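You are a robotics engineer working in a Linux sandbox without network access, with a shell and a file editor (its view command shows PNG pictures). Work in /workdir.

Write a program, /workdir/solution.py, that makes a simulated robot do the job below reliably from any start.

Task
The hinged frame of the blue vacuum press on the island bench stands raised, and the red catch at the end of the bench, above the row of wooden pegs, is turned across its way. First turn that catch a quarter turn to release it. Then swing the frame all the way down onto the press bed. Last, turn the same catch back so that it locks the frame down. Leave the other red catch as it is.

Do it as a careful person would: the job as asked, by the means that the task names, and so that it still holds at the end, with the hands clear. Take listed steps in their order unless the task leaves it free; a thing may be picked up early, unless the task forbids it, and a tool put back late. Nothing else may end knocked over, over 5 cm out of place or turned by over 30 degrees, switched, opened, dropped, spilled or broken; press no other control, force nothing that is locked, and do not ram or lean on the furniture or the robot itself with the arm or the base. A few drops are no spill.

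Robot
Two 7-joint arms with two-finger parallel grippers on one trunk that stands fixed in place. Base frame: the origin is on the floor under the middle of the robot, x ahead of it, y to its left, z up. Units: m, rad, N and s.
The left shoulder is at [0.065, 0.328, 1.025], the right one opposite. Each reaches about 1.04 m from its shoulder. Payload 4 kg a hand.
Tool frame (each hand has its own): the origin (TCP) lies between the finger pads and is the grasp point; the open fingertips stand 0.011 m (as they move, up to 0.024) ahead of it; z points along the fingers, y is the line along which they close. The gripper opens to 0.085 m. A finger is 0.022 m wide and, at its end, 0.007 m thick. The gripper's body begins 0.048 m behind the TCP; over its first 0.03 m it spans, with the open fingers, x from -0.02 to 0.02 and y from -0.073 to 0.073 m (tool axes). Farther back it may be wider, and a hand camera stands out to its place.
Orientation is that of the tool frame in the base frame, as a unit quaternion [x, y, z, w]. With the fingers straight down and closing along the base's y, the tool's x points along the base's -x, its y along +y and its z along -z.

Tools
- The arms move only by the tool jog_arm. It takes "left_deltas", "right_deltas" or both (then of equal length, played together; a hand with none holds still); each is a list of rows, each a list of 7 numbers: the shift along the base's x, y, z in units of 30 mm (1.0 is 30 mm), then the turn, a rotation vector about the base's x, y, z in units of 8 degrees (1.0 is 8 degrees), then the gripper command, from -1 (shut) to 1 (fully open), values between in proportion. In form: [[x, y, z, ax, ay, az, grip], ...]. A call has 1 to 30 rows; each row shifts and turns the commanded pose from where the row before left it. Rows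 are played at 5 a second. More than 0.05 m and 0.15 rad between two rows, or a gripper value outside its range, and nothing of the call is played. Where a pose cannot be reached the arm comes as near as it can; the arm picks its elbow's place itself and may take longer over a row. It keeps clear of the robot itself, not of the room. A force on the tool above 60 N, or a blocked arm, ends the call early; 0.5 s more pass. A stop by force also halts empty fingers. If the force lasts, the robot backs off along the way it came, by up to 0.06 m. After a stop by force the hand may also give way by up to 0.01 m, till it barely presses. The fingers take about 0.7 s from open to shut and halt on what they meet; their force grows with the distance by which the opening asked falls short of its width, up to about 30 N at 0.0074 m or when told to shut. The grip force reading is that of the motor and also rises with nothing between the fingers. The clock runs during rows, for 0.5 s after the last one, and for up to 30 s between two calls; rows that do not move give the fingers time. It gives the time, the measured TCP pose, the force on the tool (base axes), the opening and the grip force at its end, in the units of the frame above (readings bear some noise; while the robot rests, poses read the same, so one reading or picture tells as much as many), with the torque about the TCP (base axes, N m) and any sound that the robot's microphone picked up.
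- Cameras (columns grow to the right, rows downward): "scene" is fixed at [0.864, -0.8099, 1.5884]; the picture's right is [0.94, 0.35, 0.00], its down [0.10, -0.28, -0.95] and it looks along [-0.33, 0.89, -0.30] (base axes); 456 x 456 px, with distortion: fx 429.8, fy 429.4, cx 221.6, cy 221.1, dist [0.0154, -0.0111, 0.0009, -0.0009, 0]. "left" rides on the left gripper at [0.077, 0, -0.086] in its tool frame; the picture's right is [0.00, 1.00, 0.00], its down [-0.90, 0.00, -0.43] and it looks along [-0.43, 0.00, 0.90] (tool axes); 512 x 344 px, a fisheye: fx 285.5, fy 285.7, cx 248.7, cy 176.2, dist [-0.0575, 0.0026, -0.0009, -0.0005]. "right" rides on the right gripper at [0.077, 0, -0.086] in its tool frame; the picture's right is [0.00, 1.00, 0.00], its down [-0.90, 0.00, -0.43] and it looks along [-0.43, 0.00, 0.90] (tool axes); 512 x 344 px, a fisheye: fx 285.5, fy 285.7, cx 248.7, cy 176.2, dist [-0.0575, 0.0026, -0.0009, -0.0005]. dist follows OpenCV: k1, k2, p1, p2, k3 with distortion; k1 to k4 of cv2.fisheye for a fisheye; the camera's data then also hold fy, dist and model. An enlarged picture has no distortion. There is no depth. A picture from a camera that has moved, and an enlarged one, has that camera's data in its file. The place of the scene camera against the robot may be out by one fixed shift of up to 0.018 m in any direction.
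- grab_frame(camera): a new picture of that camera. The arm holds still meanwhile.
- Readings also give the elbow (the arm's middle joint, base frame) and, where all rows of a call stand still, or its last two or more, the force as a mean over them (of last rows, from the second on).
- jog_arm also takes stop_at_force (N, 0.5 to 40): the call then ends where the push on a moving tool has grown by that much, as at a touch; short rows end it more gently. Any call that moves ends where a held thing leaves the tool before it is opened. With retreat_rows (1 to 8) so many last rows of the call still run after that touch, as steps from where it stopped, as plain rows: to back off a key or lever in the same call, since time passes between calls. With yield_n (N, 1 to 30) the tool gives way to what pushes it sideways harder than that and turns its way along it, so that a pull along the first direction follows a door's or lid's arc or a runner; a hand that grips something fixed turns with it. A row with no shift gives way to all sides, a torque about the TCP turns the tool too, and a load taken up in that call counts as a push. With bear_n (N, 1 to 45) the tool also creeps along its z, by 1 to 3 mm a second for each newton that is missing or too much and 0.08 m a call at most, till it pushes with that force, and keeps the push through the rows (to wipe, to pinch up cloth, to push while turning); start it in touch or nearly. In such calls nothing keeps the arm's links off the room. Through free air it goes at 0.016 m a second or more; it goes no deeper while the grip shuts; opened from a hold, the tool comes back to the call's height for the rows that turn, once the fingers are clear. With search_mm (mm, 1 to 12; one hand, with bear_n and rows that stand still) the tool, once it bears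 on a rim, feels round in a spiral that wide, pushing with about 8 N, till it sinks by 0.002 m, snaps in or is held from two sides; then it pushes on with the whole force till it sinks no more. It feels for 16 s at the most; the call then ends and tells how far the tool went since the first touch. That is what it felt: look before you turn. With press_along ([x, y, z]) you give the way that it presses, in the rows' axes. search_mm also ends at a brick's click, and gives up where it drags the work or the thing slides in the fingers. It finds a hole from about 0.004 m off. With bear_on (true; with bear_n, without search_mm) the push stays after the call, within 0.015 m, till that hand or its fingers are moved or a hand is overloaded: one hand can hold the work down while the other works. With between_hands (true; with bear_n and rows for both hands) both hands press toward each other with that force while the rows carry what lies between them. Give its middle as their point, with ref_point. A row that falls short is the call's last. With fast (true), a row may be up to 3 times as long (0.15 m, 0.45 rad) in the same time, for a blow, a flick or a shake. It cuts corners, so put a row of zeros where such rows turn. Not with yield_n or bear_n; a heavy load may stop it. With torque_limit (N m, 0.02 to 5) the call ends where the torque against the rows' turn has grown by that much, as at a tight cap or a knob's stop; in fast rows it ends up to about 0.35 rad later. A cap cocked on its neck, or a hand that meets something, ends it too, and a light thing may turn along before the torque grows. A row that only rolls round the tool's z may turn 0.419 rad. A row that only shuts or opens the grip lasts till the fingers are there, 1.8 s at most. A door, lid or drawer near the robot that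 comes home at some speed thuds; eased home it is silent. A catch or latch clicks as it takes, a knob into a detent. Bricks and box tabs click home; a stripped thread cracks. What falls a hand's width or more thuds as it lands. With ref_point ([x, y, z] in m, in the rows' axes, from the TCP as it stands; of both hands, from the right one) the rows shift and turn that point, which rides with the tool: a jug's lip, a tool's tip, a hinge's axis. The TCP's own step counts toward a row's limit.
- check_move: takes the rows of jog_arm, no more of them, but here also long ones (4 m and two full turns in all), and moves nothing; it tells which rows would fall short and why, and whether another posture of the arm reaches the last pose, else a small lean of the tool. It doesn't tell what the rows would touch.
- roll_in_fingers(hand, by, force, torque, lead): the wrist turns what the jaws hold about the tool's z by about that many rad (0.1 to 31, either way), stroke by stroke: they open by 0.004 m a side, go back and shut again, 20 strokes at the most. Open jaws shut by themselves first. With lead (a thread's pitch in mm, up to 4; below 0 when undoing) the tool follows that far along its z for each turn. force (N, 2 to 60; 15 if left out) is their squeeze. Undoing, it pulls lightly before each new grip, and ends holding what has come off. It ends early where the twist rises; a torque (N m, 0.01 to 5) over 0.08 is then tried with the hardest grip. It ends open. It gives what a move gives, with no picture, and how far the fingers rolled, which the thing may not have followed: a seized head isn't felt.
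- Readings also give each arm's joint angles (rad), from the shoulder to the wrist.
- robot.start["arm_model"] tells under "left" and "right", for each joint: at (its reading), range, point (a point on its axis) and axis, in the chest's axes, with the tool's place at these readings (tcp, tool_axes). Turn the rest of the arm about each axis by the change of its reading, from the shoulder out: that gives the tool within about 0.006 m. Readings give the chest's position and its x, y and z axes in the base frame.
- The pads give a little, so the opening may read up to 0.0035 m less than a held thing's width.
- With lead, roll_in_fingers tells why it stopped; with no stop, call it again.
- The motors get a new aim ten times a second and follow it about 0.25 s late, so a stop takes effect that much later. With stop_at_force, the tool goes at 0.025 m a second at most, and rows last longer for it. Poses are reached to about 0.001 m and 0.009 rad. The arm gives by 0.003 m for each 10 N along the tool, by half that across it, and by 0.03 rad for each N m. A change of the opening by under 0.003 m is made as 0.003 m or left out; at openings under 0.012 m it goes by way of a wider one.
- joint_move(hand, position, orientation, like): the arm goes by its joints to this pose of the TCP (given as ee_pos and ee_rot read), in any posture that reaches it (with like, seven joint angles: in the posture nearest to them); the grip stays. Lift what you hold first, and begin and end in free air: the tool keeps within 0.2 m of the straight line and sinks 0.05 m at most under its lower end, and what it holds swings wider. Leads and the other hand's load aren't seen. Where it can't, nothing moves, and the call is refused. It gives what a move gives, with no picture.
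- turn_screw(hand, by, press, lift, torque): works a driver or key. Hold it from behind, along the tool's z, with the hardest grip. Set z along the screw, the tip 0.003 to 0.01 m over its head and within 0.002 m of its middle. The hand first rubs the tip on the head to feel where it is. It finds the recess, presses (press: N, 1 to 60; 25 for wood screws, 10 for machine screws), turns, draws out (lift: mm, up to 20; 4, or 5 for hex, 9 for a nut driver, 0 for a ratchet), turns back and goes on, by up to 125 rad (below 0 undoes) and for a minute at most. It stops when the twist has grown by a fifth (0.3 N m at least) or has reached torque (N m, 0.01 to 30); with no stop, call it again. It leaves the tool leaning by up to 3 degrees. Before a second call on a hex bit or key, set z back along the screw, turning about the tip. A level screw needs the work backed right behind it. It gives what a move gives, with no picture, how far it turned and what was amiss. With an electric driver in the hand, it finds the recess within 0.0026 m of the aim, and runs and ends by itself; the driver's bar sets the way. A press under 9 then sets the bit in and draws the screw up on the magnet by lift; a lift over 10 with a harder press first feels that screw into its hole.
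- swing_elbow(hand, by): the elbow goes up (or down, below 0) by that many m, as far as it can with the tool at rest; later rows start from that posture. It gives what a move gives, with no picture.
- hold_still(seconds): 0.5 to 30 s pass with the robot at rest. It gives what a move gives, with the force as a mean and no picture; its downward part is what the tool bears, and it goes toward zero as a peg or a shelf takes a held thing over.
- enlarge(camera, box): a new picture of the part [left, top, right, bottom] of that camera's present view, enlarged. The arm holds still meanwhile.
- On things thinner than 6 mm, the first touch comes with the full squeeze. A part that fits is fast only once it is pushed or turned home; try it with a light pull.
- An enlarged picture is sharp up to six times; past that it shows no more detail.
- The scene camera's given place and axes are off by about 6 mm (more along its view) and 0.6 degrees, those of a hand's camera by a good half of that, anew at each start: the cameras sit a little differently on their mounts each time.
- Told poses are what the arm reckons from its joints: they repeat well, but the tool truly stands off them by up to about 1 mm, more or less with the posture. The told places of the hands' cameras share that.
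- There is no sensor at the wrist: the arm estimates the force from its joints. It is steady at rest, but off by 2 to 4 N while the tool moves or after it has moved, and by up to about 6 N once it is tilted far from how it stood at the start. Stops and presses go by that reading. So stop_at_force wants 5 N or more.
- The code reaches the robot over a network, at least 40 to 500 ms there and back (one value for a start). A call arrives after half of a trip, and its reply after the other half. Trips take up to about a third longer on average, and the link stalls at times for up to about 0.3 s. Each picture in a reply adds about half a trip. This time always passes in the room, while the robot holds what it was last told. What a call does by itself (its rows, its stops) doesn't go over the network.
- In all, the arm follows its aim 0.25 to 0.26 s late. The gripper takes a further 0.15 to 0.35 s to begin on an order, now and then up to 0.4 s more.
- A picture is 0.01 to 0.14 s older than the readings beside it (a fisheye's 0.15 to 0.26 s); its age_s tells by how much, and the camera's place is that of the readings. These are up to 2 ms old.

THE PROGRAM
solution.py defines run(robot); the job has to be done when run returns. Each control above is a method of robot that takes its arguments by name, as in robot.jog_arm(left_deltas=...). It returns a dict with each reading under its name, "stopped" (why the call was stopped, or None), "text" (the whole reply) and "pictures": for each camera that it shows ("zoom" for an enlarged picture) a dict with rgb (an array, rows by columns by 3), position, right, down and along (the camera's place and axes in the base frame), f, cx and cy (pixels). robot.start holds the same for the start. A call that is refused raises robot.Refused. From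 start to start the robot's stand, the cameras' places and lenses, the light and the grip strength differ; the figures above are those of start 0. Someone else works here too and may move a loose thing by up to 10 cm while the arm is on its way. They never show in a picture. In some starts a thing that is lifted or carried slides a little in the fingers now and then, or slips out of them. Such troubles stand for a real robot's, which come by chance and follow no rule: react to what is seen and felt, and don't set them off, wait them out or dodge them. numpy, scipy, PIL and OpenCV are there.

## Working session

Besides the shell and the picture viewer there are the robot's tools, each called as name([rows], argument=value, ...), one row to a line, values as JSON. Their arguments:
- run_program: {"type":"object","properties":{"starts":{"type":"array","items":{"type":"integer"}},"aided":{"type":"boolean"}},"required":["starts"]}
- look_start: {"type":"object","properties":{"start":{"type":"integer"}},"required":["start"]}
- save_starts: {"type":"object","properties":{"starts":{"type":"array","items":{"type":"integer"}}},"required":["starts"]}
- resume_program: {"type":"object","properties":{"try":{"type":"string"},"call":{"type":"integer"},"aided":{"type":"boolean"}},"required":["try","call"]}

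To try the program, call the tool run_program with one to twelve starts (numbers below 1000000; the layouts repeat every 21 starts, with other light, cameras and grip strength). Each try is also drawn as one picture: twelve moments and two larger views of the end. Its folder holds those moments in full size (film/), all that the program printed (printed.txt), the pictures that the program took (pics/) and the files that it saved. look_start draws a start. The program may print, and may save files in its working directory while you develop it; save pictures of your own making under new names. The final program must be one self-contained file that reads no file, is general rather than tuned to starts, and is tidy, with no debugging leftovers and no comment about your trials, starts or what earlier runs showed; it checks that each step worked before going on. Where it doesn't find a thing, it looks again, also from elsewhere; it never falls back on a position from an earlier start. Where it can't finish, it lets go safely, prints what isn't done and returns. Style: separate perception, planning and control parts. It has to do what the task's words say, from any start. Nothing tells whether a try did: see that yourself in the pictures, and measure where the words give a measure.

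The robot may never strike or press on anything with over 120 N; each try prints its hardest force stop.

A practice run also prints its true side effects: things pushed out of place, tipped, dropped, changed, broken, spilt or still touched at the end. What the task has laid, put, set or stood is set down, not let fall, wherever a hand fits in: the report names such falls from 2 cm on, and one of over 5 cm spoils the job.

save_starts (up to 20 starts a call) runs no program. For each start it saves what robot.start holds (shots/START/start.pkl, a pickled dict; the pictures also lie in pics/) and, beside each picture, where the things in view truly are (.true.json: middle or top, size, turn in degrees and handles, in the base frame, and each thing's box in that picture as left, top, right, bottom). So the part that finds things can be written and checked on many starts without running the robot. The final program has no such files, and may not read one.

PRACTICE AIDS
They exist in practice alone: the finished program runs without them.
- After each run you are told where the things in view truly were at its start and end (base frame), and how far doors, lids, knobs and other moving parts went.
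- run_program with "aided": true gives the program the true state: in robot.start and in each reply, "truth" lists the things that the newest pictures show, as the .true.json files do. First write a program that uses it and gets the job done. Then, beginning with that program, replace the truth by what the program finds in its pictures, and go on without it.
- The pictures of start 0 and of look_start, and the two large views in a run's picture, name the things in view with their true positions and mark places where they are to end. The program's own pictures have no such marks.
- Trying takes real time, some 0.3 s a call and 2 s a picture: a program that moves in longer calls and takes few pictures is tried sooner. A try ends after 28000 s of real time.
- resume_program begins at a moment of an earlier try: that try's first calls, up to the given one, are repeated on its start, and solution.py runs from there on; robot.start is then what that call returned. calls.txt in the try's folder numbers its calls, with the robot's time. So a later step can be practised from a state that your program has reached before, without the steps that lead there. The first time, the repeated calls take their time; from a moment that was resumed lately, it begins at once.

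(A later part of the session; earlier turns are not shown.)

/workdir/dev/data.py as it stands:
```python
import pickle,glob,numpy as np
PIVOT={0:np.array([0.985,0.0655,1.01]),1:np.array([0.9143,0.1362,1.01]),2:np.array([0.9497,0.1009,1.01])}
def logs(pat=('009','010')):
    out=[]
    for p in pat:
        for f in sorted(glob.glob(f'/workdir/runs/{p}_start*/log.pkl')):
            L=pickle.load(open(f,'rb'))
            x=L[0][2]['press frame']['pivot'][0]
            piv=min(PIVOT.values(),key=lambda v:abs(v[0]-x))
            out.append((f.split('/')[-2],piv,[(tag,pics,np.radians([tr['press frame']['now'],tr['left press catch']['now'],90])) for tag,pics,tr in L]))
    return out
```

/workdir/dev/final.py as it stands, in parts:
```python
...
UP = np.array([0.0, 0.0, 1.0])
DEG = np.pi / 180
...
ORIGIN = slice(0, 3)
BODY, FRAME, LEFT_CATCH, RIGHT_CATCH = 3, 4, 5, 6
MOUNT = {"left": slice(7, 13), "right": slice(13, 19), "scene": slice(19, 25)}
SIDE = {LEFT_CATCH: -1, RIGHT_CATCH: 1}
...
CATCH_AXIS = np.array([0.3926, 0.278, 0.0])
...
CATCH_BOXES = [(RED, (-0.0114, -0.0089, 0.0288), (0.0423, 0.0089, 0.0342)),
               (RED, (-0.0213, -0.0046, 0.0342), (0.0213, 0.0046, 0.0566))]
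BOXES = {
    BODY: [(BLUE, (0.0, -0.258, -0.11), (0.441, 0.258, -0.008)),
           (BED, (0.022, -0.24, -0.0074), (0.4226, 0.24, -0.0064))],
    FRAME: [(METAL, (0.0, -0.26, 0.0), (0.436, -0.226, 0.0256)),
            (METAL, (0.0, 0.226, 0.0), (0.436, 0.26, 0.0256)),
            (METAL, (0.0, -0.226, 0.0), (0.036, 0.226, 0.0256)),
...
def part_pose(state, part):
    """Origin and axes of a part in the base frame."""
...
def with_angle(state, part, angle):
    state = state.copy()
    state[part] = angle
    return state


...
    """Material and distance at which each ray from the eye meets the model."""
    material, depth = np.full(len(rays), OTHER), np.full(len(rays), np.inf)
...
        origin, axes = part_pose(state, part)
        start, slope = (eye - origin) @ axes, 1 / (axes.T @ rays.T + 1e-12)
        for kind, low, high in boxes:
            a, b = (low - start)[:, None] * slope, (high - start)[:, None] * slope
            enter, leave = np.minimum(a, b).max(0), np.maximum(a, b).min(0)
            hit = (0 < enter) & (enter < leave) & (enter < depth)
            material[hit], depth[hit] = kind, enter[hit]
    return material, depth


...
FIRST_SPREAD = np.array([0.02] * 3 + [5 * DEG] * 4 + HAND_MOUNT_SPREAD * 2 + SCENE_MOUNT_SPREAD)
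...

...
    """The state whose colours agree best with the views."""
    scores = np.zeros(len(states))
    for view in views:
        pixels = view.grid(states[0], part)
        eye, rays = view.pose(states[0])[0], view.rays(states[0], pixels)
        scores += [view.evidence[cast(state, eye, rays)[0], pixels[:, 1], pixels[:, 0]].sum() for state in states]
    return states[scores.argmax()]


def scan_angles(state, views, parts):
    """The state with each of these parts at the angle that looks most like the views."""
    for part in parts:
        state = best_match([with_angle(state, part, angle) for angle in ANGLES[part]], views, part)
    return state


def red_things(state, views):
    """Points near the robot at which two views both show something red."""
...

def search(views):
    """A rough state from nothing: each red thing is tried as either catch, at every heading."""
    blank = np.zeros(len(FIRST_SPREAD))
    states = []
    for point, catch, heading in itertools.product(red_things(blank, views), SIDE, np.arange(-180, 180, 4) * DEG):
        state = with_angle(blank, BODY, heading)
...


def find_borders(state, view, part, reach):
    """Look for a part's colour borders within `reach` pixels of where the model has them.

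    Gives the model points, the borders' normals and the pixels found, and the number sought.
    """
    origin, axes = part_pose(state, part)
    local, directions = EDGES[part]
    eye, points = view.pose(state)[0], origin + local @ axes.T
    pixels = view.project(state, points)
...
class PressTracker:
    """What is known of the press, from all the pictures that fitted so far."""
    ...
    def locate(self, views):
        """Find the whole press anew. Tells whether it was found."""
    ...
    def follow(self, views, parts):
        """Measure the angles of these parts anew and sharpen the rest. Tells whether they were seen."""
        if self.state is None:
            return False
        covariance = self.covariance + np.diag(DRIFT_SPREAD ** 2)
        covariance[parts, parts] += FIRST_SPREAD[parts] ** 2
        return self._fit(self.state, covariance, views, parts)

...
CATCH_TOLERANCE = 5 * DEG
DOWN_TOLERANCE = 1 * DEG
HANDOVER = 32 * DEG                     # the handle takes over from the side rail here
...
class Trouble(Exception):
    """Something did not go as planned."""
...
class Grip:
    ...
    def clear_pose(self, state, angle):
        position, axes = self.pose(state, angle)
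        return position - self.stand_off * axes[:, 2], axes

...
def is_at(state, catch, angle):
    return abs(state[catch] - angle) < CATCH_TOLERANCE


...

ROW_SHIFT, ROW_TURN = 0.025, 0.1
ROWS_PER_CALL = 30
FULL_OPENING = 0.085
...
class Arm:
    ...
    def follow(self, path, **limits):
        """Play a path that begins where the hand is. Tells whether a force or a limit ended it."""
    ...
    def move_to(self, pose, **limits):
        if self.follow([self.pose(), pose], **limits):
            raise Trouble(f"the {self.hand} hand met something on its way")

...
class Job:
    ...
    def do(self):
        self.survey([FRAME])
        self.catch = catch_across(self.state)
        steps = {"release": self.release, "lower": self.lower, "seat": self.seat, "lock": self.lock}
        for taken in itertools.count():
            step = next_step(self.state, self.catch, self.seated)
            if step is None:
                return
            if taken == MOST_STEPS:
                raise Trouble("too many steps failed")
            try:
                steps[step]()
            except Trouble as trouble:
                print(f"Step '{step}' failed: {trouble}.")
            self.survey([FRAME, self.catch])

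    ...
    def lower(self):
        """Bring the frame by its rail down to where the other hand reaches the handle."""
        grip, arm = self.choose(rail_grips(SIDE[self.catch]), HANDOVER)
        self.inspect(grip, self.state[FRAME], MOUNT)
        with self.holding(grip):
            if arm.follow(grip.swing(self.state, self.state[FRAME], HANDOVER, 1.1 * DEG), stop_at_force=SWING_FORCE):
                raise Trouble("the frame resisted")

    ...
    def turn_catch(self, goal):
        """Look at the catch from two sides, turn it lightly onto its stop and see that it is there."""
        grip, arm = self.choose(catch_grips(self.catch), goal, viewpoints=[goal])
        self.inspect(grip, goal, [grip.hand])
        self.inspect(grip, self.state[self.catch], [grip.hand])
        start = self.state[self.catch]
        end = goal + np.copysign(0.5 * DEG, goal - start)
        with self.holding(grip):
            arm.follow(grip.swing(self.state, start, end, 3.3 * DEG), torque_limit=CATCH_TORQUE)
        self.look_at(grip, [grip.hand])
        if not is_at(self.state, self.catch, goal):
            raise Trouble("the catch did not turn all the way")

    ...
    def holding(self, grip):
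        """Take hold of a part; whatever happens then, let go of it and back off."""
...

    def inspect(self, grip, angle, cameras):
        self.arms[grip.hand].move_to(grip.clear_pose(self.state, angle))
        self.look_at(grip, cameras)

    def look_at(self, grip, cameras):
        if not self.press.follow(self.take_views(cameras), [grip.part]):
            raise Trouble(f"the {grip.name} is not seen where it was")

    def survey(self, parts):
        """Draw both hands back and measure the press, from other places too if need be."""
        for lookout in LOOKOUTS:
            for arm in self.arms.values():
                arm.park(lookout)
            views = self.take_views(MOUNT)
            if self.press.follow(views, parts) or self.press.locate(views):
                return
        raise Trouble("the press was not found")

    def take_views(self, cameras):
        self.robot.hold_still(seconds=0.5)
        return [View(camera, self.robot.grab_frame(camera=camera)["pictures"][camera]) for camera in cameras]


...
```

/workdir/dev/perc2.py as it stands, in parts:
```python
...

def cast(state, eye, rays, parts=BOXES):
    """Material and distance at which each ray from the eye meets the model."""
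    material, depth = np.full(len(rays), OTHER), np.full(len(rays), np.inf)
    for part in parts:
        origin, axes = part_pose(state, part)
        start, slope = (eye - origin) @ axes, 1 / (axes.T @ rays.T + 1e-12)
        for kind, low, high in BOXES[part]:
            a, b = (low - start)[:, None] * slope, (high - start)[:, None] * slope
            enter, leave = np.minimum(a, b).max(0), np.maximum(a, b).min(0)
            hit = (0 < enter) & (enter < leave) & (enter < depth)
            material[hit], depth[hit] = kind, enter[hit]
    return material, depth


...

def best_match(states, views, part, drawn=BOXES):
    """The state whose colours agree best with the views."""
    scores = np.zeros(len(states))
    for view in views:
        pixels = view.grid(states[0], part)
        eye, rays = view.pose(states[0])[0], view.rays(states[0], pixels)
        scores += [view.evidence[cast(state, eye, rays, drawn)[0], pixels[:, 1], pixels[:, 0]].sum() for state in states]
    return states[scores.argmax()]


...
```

```bash
cd /workdir && python3 - <<'EOF'
s=open('dev/final.py').read()
a=s.index('def search(views):');b=s.index('def find_borders(')
s=s[:a]+'''def search(views):
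    """A rough state from nothing: each red thing is tried as either catch, at every heading."""
    blank = np.zeros(len(FIRST_SPREAD))
    states = []
    for point, catch, heading in itertools.product(red_things(blank, views), SIDE, np.arange(-180, 180, 4) * DEG):
        state = with_angle(blank, BODY, heading)
        state[ORIGIN] = point - part_pose(state, catch)[0] - CATCH_HEIGHT * UP
        states += [with_angle(state, FRAME, angle * DEG) for angle in (0, 30, 60)]
    return best_match(states, views, BODY) if states else None


'''+s[b:]
s=s.replace('def best_match(states, views, part, drawn=BOXES):','def best_match(states, views, part):').replace('cast(state, eye, rays, drawn)','cast(state, eye, rays)')
s=s.replace('def cast(state, eye, rays, parts=BOXES):','def cast(state, eye, rays):').replace('''    for part in parts:
        origin, axes = part_pose(state, part)
        start, slope''','''    for part, boxes in BOXES.items():
        origin, axes = part_pose(state, part)
        start, slope''').replace('for kind, low, high in BOXES[part]:','for kind, low, high in boxes:')
s=s.replace('''CATCH_BOXES = [''','''CATCH_HEIGHT = 0.043
CATCH_BOXES = [''',1)
open('dev/final.py','w').write(s)
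EOF
sed -i "s/print('lost',tag,.*;continue/print('lost',tag);continue/" dev/t2.py
python3 dev/t2.py final 009 fresh > tmp/t2.txt & python3 dev/t2.py final 010 fresh > tmp/t2f.txt; wait; cat tmp/t2.txt tmp/t2f.txt | cut -c1-190 | grep -v -E 'mean|max'
```

```text
009_start3
  survey    ok 4.0s K [-1.4  1.9  2.9] rail [ 1.9  1.7 -0.3] bar [ 2.3  1.8 -1.2] ang [ 0.  -0.5  1.3 -0.4] 178/321 164/202 106/108 61/80
  prerail   ok 4.5s K [-2.   0.8 -0.4] rail [-1.3  0.8 -0.2] bar [-1.   0.8 -0.7] ang [-0.  -0.3  0.9  6.7] 142/258 128/162 72/75 65/71
  half      ok 2.9s K [-0.7  1.2  1.9] rail [ 0.3  0.7  2.9] bar [-0.7  1.   3.8] ang [ 0.2  0.1  0.5  8.6] 158/248 196/238 101/111 32/37
  closed    ok 3.9s K [ 0.3  2.   2.5] rail [ 0.3  1.9  1.9] bar [ 0.3  2.   1.6] ang [ 0.  -0.1  0.9  2. ] 0/0 394/408 100/112 60/76
  end       ok 3.9s K [-0.9  1.4  3. ] rail [-0.9  1.5  1.7] bar [-0.2  1.3  1.3] ang [-0.1 -0.2  1.2 -0.3] 0/0 394/407 101/108 58/80
009_start4
  survey    ok 4.4s K [ 1.5 -1.6  1.9] rail [ 2.5 -2.2 -4.2] bar [ 2.7 -2.1 -5. ] ang [ 0.1 -0.7  0.8 -1.5] 269/358 188/222 98/104 68/79
  prerail   ok 4.3s K [-1.7 -5.6 -3.8] rail [-4.1 -6.5 -5.2] bar [-3.9 -6.5 -5.9] ang [ 0.2 -0.9 -1.1  0.7] 197/281 154/173 71/73 64/71
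  half      ok 2.9s K [ 2.  -1.7  3.1] rail [ 3.3 -2.3  1.9] bar [ 2.3 -2.   2.6] ang [ 0.3  0.  -0.6 -1.4] 204/247 295/326 101/106 30/36
  closed    ok 4.5s K [ 2.4  0.5  0.7] rail [ 2.4  0.4  0.6] bar [ 2.2  0.5  0.6] ang [ 0.1 -0.  -0.5 -2.4] 0/0 377/390 100/106 65/80
  end       ok 4.0s K [ 2.1 -0.3  1.5] rail [ 2.1 -0.3  0.9] bar [ 2.2 -0.3  0.7] ang [-0.  -0.1  0.4 -2.1] 0/0 368/388 99/104 66/80
009_start5
  survey    ok 5.2s K [-0.8  0.2 -0.7] rail [-0.9  0.2 -2.4] bar [-0.5  0.2 -3.3] ang [-0.  -0.5 -0.7  1.7] 209/324 184/217 71/102 62/76
  prerail   ok 3.2s K [ 1.6 -2.6 -0.1] rail [ 0.4 -3.9  4.4] bar [-1.  -3.8  7.4] ang [ 0.3  1.   0.   0.7] 137/250 143/171 54/73 59/71
  half      ok 4.4s K [-0.8  0.6 -1.6] rail [-1.7  0.1 -0.2] bar [-2.6  0.4  0.5] ang [ 0.2  0.1 -0.   4.5] 170/228 172/200 104/107 24/36
  closed    ok 6.1s K [-0.4  1.4 -2. ] rail [-0.4  1.5 -2.3] bar [-0.   1.4 -2.5] ang [-0.1 -0.1 -0.5  0.5] 0/0 389/413 101/107 59/79
  end       ok 6.5s K [-1.6  1.7 -1.1] rail [-1.6  1.9 -2.1] bar [-0.9  1.7 -2.4] ang [-0.1 -0.2  0.5 -0.9] 0/0 385/409 97/103 61/79
010_start10
  survey    ok 5.1s K [-0.9 -0.2 -0.1] rail [-0.5 -0.  -1.5] bar [-0.1 -0.  -2.3] ang [-0.  -0.4  0.6  2.2] 315/387 200/238 98/103 63/74
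  prerail   ok 6.7s K [-2.1  0.3  1.7] rail [ 0.6  1.6  0. ] bar [ 1.6  1.5 -2. ] ang [-0.3 -0.4 -0.8  1.8] 225/308 155/185 70/73 64/71
  half      ok 4.0s K [-2.  -0.5  1. ] rail [-1.2 -0.9  1.7] bar [-1.8 -0.7  2. ] ang [ 0.2 -0.  -0.4 -1.4] 245/279 239/271 97/105 30/36
  closed    ok 5.5s K [-1.5 -0.2 -0.5] rail [-1.5 -0.3  0.2] bar [-1.7 -0.2  0.4] ang [ 0.   0.1 -0.5  2.7] 0/0 400/418 97/105 55/74
  end       ok 4.9s K [-2.6  0.4 -0.6] rail [-2.6  0.4 -0.5] bar [-2.6  0.4 -0.4] ang [-0.   0.   0.8  1.1] 0/0 395/417 100/103 59/76
010_start11
  survey    ok 4.0s K [ 3.1 -1.4  3. ] rail [ 4.2 -1.1 -3.1] bar [ 4.6 -1.1 -4. ] ang [-0.1 -0.3  0.8 -0.8] 198/339 191/214 98/108 65/79
  prerail   ok 3.4s K [ 3.7 -3.1  2.4] rail [ 3.9 -3.  -4.1] bar [ 4.3 -3.  -4.9] ang [-0.  -0.4  1.   4.7] 140/264 147/168 74/77 66/71
  half      ok 3.0s K [ 3.2 -2.1  4.3] rail [ 5.  -2.5  2. ] bar [ 4.1 -2.3  2.6] ang [  0.2   0.    0.1 -10.8] 168/246 252/286 105/109 33/36
  closed    ok 4.5s K [ 2.1 -0.2  2.2] rail [ 2.1 -0.2  1.4] bar [ 2.1 -0.2  1.2] ang [ 0.  -0.1  0.3 -1.1] 0/0 376/400 105/109 57/79
  end       ok 4.3s K [ 1.9  0.3  2.9] rail [ 1.9  0.4  2. ] bar [ 2.2  0.3  1.6] ang [-0.  -0.2  1.1 -2.7] 0/0 382/400 101/107 62/82
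010_start6
  survey    ok 3.3s K [ 2.4  1.3 -0.5] rail [ 0.8  1.5 -2.7] bar [ 1.   1.5 -3. ] ang [-0.1 -0.1  1.1 -5.2] 229/324 171/199 122/124 65/83
  prerail   ok 2.6s K [ 1.9  0.1 -2.8] rail [-1.5  1.1 -2. ] bar [-1.1  1.  -2.5] ang [-0.2  0.2 -0.6  7. ] 149/253 131/159 76/83 63/71
  half      ok 2.2s K [ 0.3  0.1  2.4] rail [ 1.5 -0.2  1.8] bar [ 1.  -0.1  2.1] ang [ 0.1 -0.   0.3 -0.7] 189/233 253/294 107/120 25/36
  closed    ok 3.3s K [-0.3  1.5  1.2] rail [-0.3  1.4 -0. ] bar [-0.6  1.6 -0.4] ang [ 0.1 -0.2  1.1 -2.9] 0/0 343/399 114/121 63/82
  end       ok 3.8s K [-0.3  1.   1.6] rail [-0.3  1.   0.5] bar [-0.   1.   0.2] ang [-0.  -0.2  0.9 -4.8] 0/0 384/398 114/123 63/83
010_start7
  survey    ok 4.4s K [ 0.3 -1.1 -0.7] rail [-0.4 -0.3 -3. ] bar [ 0.4 -0.3 -4.6] ang [-0.2 -0.4  0.1 -1.7] 279/381 208/255 94/103 106/116
  prerail   ok 4.9s K [ 1.1 -3.7 -2.8] rail [-1.7 -3.2 -4.9] bar [-1.1 -3.2 -6.3] ang [-0.1 -0.4 -0.8 -0.9] 203/304 164/203 70/74 100/107
  half      ok 4.3s K [-0.7 -1.5  0.3] rail [-0.5 -1.7  0.7] bar [-0.8 -1.6  0.9] ang [ 0.1  0.  -0.7 -1.4] 231/300 185/208 103/107 64/72
  closed    ok 5.0s K [-0.2 -0.3 -1.8] rail [-0.2 -0.4 -1.9] bar [-0.4 -0.3 -1.9] ang [ 0.  -0.  -0.8 -2.1] 0/0 397/420 102/107 97/118
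  end       ok 4.4s K [-0.8  0.1 -1.9] rail [-0.8  0.2 -2.3] bar [-0.3 -0.  -2.4] ang [-0.1 -0.1  0.8 -1.2] 0/0 396/419 95/103 96/116
010_start8
  survey    ok 3.3s K [ 3.5  1.2  1.2] rail [ 2.9  1.  -4.9] bar [ 3.1  1.  -5.5] ang [ 0.  -0.4  0.7 -0.3] 250/337 179/212 93/103 65/79
  prerail   ok 2.6s K [ 4.8  2.4 -0.6] rail [ 1.9  2.1 -6.7] bar [ 2.1  2.2 -7.2] ang [ 0.1 -0.4 -0.3  6.8] 161/264 135/166 69/73 65/70
  half      ok 2.1s K [ 3.8 -1.2  2.3] rail [ 4.3 -1.8  0.3] bar [ 3.1 -1.4  1.1] ang [ 0.3  0.1 -0.2  7.3] 202/256 197/240 96/107 33/36
  closed    ok 3.7s K [ 1.9  1.1  0.7] rail [ 1.9  0.8  0.2] bar [ 1.1  1.2 -0. ] ang [ 0.2 -0.1 -0.5 -0.9] 0/0 386/402 98/107 61/79
  end       ok 3.2s K [ 1.6  1.6  0.3] rail [ 1.6  1.4 -0.7] bar [ 1.2  1.7 -1. ] ang [ 0.1 -0.2  0.5  8.4] 0/0 392/403 97/103 60/72
010_start9
  survey    ok 3.9s K [-0.1  1.3 -0.3] rail [-0.3  0.9 -0.6] bar [-0.5  1.  -0.4] ang [ 0.1 -0.1  0.9 -0.6] 219/331 185/205 117/122 71/79
  prerail   ok 8.0s K [-0.3  1.   1.8] rail [ 1.4  0.8  0.7] bar [ 1.4  0.8  0.8] ang [ 0.1 -0.1  0.2 -0.8] 156/256 143/162 71/83 62/71
  half      ok 3.8s K [-1.5 -0.9  0.3] rail [-1.2 -1.5  1.5] bar [-2.4 -1.1  2.4] ang [ 0.3  0.1  0.8 -1.1] 178/239 247/293 106/120 30/36
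  closed    ok 4.4s K [-0.5 -0.4 -0.5] rail [-0.5 -0.6 -1.3] bar [-1.  -0.3 -1.6] ang [ 0.1 -0.1  1.  -0.2] 0/0 389/405 105/122 64/80
  end       ok 4.5s K [-1.  -0.4 -0.3] rail [-1.  -0.4 -1.2] bar [-0.8 -0.4 -1.5] ang [-0.  -0.2  0.5 -2.3] 0/0 397/404 115/122 62/82
```

```bash
cd /workdir && cp dev/final.py solution.py && python3 -c "import solution" && wc -l solution.py
```

```text
683 solution.py
```

run_program(starts=[100,101,102])

```text
start 100: the program ran to its end; ended at 159 s after 89 calls; force stops 0; side effects: none; picture: runs/011_start100/film.png
truly, at the start (base frame, m): left press catch middle [0.445, 0.05, 1.05], turned to 0.0 degrees (shut 0.0, open 90.0); press frame middle [0.843, 0.065, 1.211], turned to 60.0 degrees (shut 0.0, open 80.0); vacuum pump switch middle [0.505, -0.103, 0.943], turned to -0.0 degrees (shut 0.0, open 50.0); press vent valve middle [0.735, -0.385, 0.95], turned to -0.0 degrees (shut 0.0, open 90.0)
truly, at the end (base frame, m): left press catch middle [0.445, 0.05, 1.05], turned to -0.0 degrees (shut 0.0, open 90.0); press frame middle [0.756, -0.022, 1.023], turned to -0.0 degrees (shut 0.0, open 80.0); vacuum pump switch middle [0.505, -0.103, 0.943], turned to -0.0 degrees (shut 0.0, open 50.0)
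truly, parts that move: left press catch turns from 0 (shut) to 90 (open) degrees: 0 at the start, 0 to 90 on the way, -0 at the end; press frame turns from 0 (shut) to 80 (open) degrees: 60 at the start, -0 to 60 on the way, -0 at the end; vacuum pump switch turns from 0 (shut) to 50 (open) degrees: -0 at the start, -0 to -0 on the way, -0 at the end; press vent valve turns from 0 (shut) to 90 (open) degrees: -0 at the start, -0 to -0 on the way, -0 at the end; cauls drawer slides from 0 (shut) to 238 (open) mm: 0 at the start, 0 to 0 on the way, 0 at the end; right press catch turns from 0 (shut) to 90 (open) degrees: 90 at the start, 90 to 90 on the way, 90 at the end
Done: the frame is down and locked by its catch.

start 101: the program ran to its end; ended at 172 s after 89 calls; force stops 0; side effects: none; picture: runs/011_start101/film.png
truly, at the start (base frame, m): left press catch middle [0.48, 0.015, 1.05], turned to 0.0 degrees (shut 0.0, open 90.0); press frame middle [0.878, 0.03, 1.211], turned to 60.0 degrees (shut 0.0, open 80.0); vacuum pump switch middle [0.541, -0.138, 0.943], turned to -0.0 degrees (shut 0.0, open 50.0); press vent valve middle [0.77, -0.42, 0.95], turned to -0.0 degrees (shut 0.0, open 90.0)
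truly, at the end (base frame, m): left press catch middle [0.48, 0.015, 1.05], turned to 0.0 degrees (shut 0.0, open 90.0); press frame middle [0.791, -0.057, 1.023], turned to -0.0 degrees (shut 0.0, open 80.0); vacuum pump switch middle [0.541, -0.138, 0.943], turned to -0.0 degrees (shut 0.0, open 50.0)
truly, parts that move: left press catch turns from 0 (shut) to 90 (open) degrees: 0 at the start, 0 to 90 on the way, 0 at the end; press frame turns from 0 (shut) to 80 (open) degrees: 60 at the start, -0 to 60 on the way, -0 at the end; vacuum pump switch turns from 0 (shut) to 50 (open) degrees: -0 at the start, -0 to -0 on the way, -0 at the end; press vent valve turns from 0 (shut) to 90 (open) degrees: -0 at the start, -0 to -0 on the way, -0 at the end; cauls drawer slides from 0 (shut) to 238 (open) mm: 0 at the start, 0 to 0 on the way, 0 at the end; right press catch turns from 0 (shut) to 90 (open) degrees: 90 at the start, 90 to 90 on the way, 90 at the end
Done: the frame is down and locked by its catch.

start 102: the program ran to its end; ended at 166 s after 89 calls; force stops 0; side effects: none; picture: runs/011_start102/film.png
truly, at the start (base frame, m): left press catch middle [0.445, 0.05, 1.05], turned to 0.0 degrees (shut 0.0, open 90.0); press frame middle [0.843, 0.065, 1.211], turned to 60.0 degrees (shut 0.0, open 80.0); vacuum pump switch middle [0.505, -0.103, 0.943], turned to -0.0 degrees (shut 0.0, open 50.0); press vent valve middle [0.735, -0.385, 0.95], turned to -0.0 degrees (shut 0.0, open 90.0)
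truly, at the end (base frame, m): left press catch middle [0.445, 0.05, 1.05], turned to -0.0 degrees (shut 0.0, open 90.0); press frame middle [0.756, -0.022, 1.023], turned to -0.0 degrees (shut 0.0, open 80.0)
truly, parts that move: left press catch turns from 0 (shut) to 90 (open) degrees: 0 at the start, 0 to 90 on the way, -0 at the end; press frame turns from 0 (shut) to 80 (open) degrees: 60 at the start, -0 to 60 on the way, -0 at the end; vacuum pump switch turns from 0 (shut) to 50 (open) degrees: -0 at the start, -0 to -0 on the way, -0 at the end; press vent valve turns from 0 (shut) to 90 (open) degrees: -0 at the start, -0 to -0 on the way, -0 at the end; cauls drawer slides from 0 (shut) to 238 (open) mm: 0 at the start, 0 to 0 on the way, 0 at the end; right press catch turns from 0 (shut) to 90 (open) degrees: 90 at the start, 90 to 90 on the way, 90 at the end
Done: the frame is down and locked by its catch.
```

View /workdir/runs/011_start101/film.png

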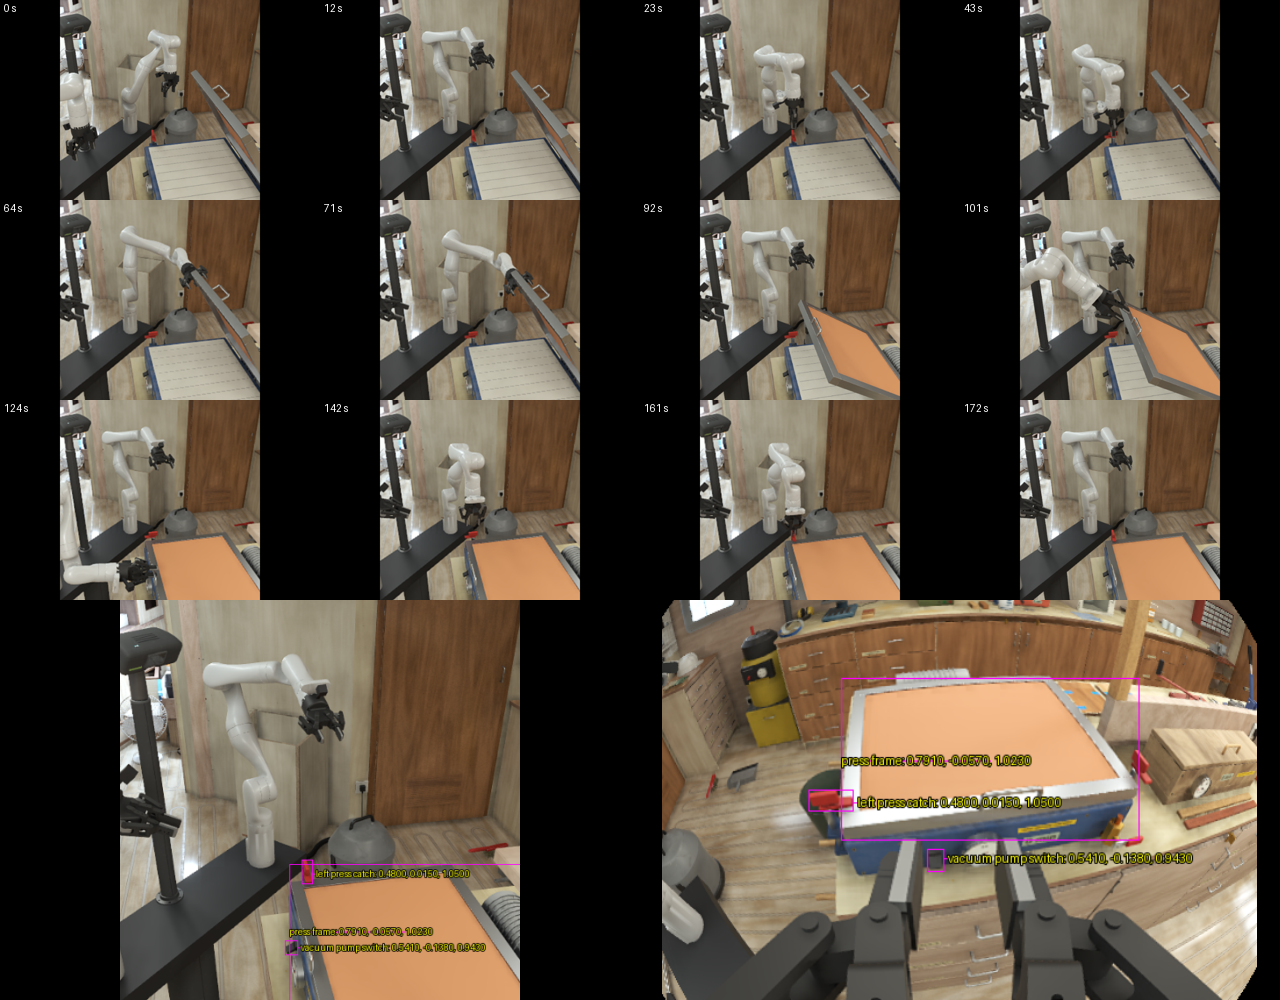

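```bash
cd /workdir; cut -c1-260 runs/011_start101/calls.txt | head -100
```

```text
1 5.2 s joint_move
2 10.1 s joint_move
3 11.3 s hold_still
4 11.5 s grab_frame
5 11.9 s grab_frame
6 12.2 s grab_frame
7 16.6 s check_move
8 18.4 s jog_arm
9 23.4 s jog_arm
10 24.6 s hold_still
11 24.8 s grab_frame
12 29.0 s jog_arm
13 30.2 s hold_still
14 30.4 s grab_frame
15 31.7 s jog_arm
16 34.8 s jog_arm
17 36.7 s jog_arm
18 43.0 s jog_arm
19 44.8 s jog_arm
20 46.1 s jog_arm
21 47.3 s hold_still
22 47.5 s grab_frame
23 52.6 s jog_arm
24 53.5 s joint_move
25 54.8 s hold_still
26 55.0 s grab_frame
27 55.3 s grab_frame
28 55.6 s grab_frame
29 56.5 s check_move
30 58.2 s jog_arm
31 64.1 s jog_arm
32 65.4 s hold_still
33 65.6 s grab_frame
34 65.9 s grab_frame
35 66.2 s grab_frame
36 67.8 s jog_arm
37 71.4 s jog_arm
38 73.5 s jog_arm
39 80.7 s jog_arm
40 82.4 s jog_arm
41 83.7 s jog_arm
42 88.8 s jog_arm
43 89.8 s joint_move
44 91.0 s hold_still
45 91.2 s grab_frame
46 91.5 s grab_frame
47 91.9 s grab_frame
48 92.8 s check_move
49 94.7 s jog_arm
50 98.6 s jog_arm
51 99.8 s hold_still
52 100.1 s grab_frame
53 100.4 s grab_frame
54 100.7 s grab_frame
55 102.3 s jog_arm
56 106.2 s jog_arm
57 107.9 s jog_arm
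58 117.6 s jog_arm
59 123.0 s jog_arm
60 124.5 s jog_arm
61 126.0 s jog_arm
62 129.9 s jog_arm
63 132.6 s joint_move
64 133.8 s hold_still
65 134.0 s grab_frame
66 134.3 s grab_frame
67 134.7 s grab_frame
68 135.6 s check_move
69 137.3 s jog_arm
70 140.8 s jog_arm
71 142.0 s hold_still
72 142.2 s grab_frame
73 146.4 s jog_arm
74 147.6 s hold_still
75 147.8 s grab_frame
76 149.0 s jog_arm
77 152.1 s jog_arm
78 154.0 s jog_arm
79 160.7 s jog_arm
80 162.4 s jog_arm
81 163.7 s jog_arm
82 164.9 s hold_still
83 165.1 s grab_frame
84 168.9 s jog_arm
85 169.9 s joint_move
86 171.1 s hold_still
87 171.3 s grab_frame
88 171.6 s grab_frame
89 172.0 s grab_frame
```

```bash
cd /workdir && python3 - <<'EOF'
s=open('dev/final.py').read()
def rep(a,b):
    global s
    assert s.count(a)==1,(a,s.count(a))
    s=s.replace(a,b)
rep('DOWN_TOLERANCE = 1 * DEG','DOWN_TOLERANCE = 2 * DEG')
rep('''        if self.state is None:
            return False
        covariance = self.covariance''','''        covariance = self.covariance''')
rep('self.survey([FRAME])','self.survey()')
rep('self.survey([FRAME, self.catch])','self.survey()')
rep('def survey(self, parts):','def survey(self):')
rep('''            if self.press.follow(views, parts) or self.press.locate(views):
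''','''            followed = self.catch is not None and self.press.follow(views, [FRAME, self.catch])
            if followed or self.press.locate(views):
''')
rep('''        self.inspect(grip, self.state[FRAME], MOUNT)
        with self.holding(grip):''','''        self.inspect(grip, [self.state[FRAME]], CAMERAS)
        with self.holding(grip):''')
rep('''        self.inspect(grip, self.state[FRAME], MOUNT)
        start''','''        self.inspect(grip, [self.state[FRAME]], CAMERAS)
        start''')
rep('''        self.inspect(grip, goal, [grip.hand])
        self.inspect(grip, self.state[self.catch], [grip.hand])
''','''        self.inspect(grip, [goal, self.state[self.catch]], [grip.hand])
''')
rep('''        self.look_at(grip, [grip.hand])
        if not is_at(self.state, self.catch, goal):
''','''        seen = self.press.follow(self.take_views([grip.hand]), [self.catch])
        if seen and not is_at(self.state, self.catch, goal):
''')
a=s.index('    def inspect(self');b=s.index('    def survey(self')
s=s[:a]+'''    def inspect(self, grip, viewpoints, cameras):
        """Look at a part with the hand just clear of it, at each of these angles."""
        seen = False
        for angle in viewpoints:
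            self.arms[grip.hand].move_to(grip.clear_pose(self.state, angle))
            seen |= self.press.follow(self.take_views(cameras), [grip.part])
        if not seen:
            raise Trouble(f"the {grip.name} is not seen where it was")

'''+s[b:]
rep('self.take_views(MOUNT)','self.take_views(CAMERAS)')
rep('''ROW_SHIFT, ROW_TURN = 0.025, 0.1
''','''CAMERAS = ("left", "right", "scene")
ROW_SHIFT, ROW_TURN = 0.025, 0.1
''')
open('dev/final.py','w').write(s)
open('dev/diag_tail.py','w').write('''

_LOG = []
_refine = refine
def refine(*a):
    f = _refine(*a); _LOG.append(('fit', len(a[2]), f.state, dict(f.met), dict(f.sought))); return f
_fit0 = PressTracker._fit
def _fit1(self, guess, cov, views, parts):
    ok = _fit0(self, guess, cov, views, parts); _LOG.append(('look', ok, list(parts), self.state)); return ok
PressTracker._fit = _fit1
_jog0 = Arm._jog
def _jog1(self, rows, **limits):
    _jog0(self, rows, **limits); r = self.reading; h = self.hand
    _LOG.append(('jog', h, len(rows), limits, r['stopped'], r[h + '_ee_pos'], r[h + '_force'], r[h + '_torque'], r[h + '_opening'], r[h + '_joint angles'], r['text']))
Arm._jog = _jog1
_run0 = run
def run(robot):
    import pickle
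    try:
        _run0(robot)
    finally:
        pickle.dump(_LOG, open('diag.pkl', 'wb'))
''')
EOF
cat dev/final.py dev/diag_tail.py > solution.py && python3 -c "import solution"
```

```text
(no output)
```

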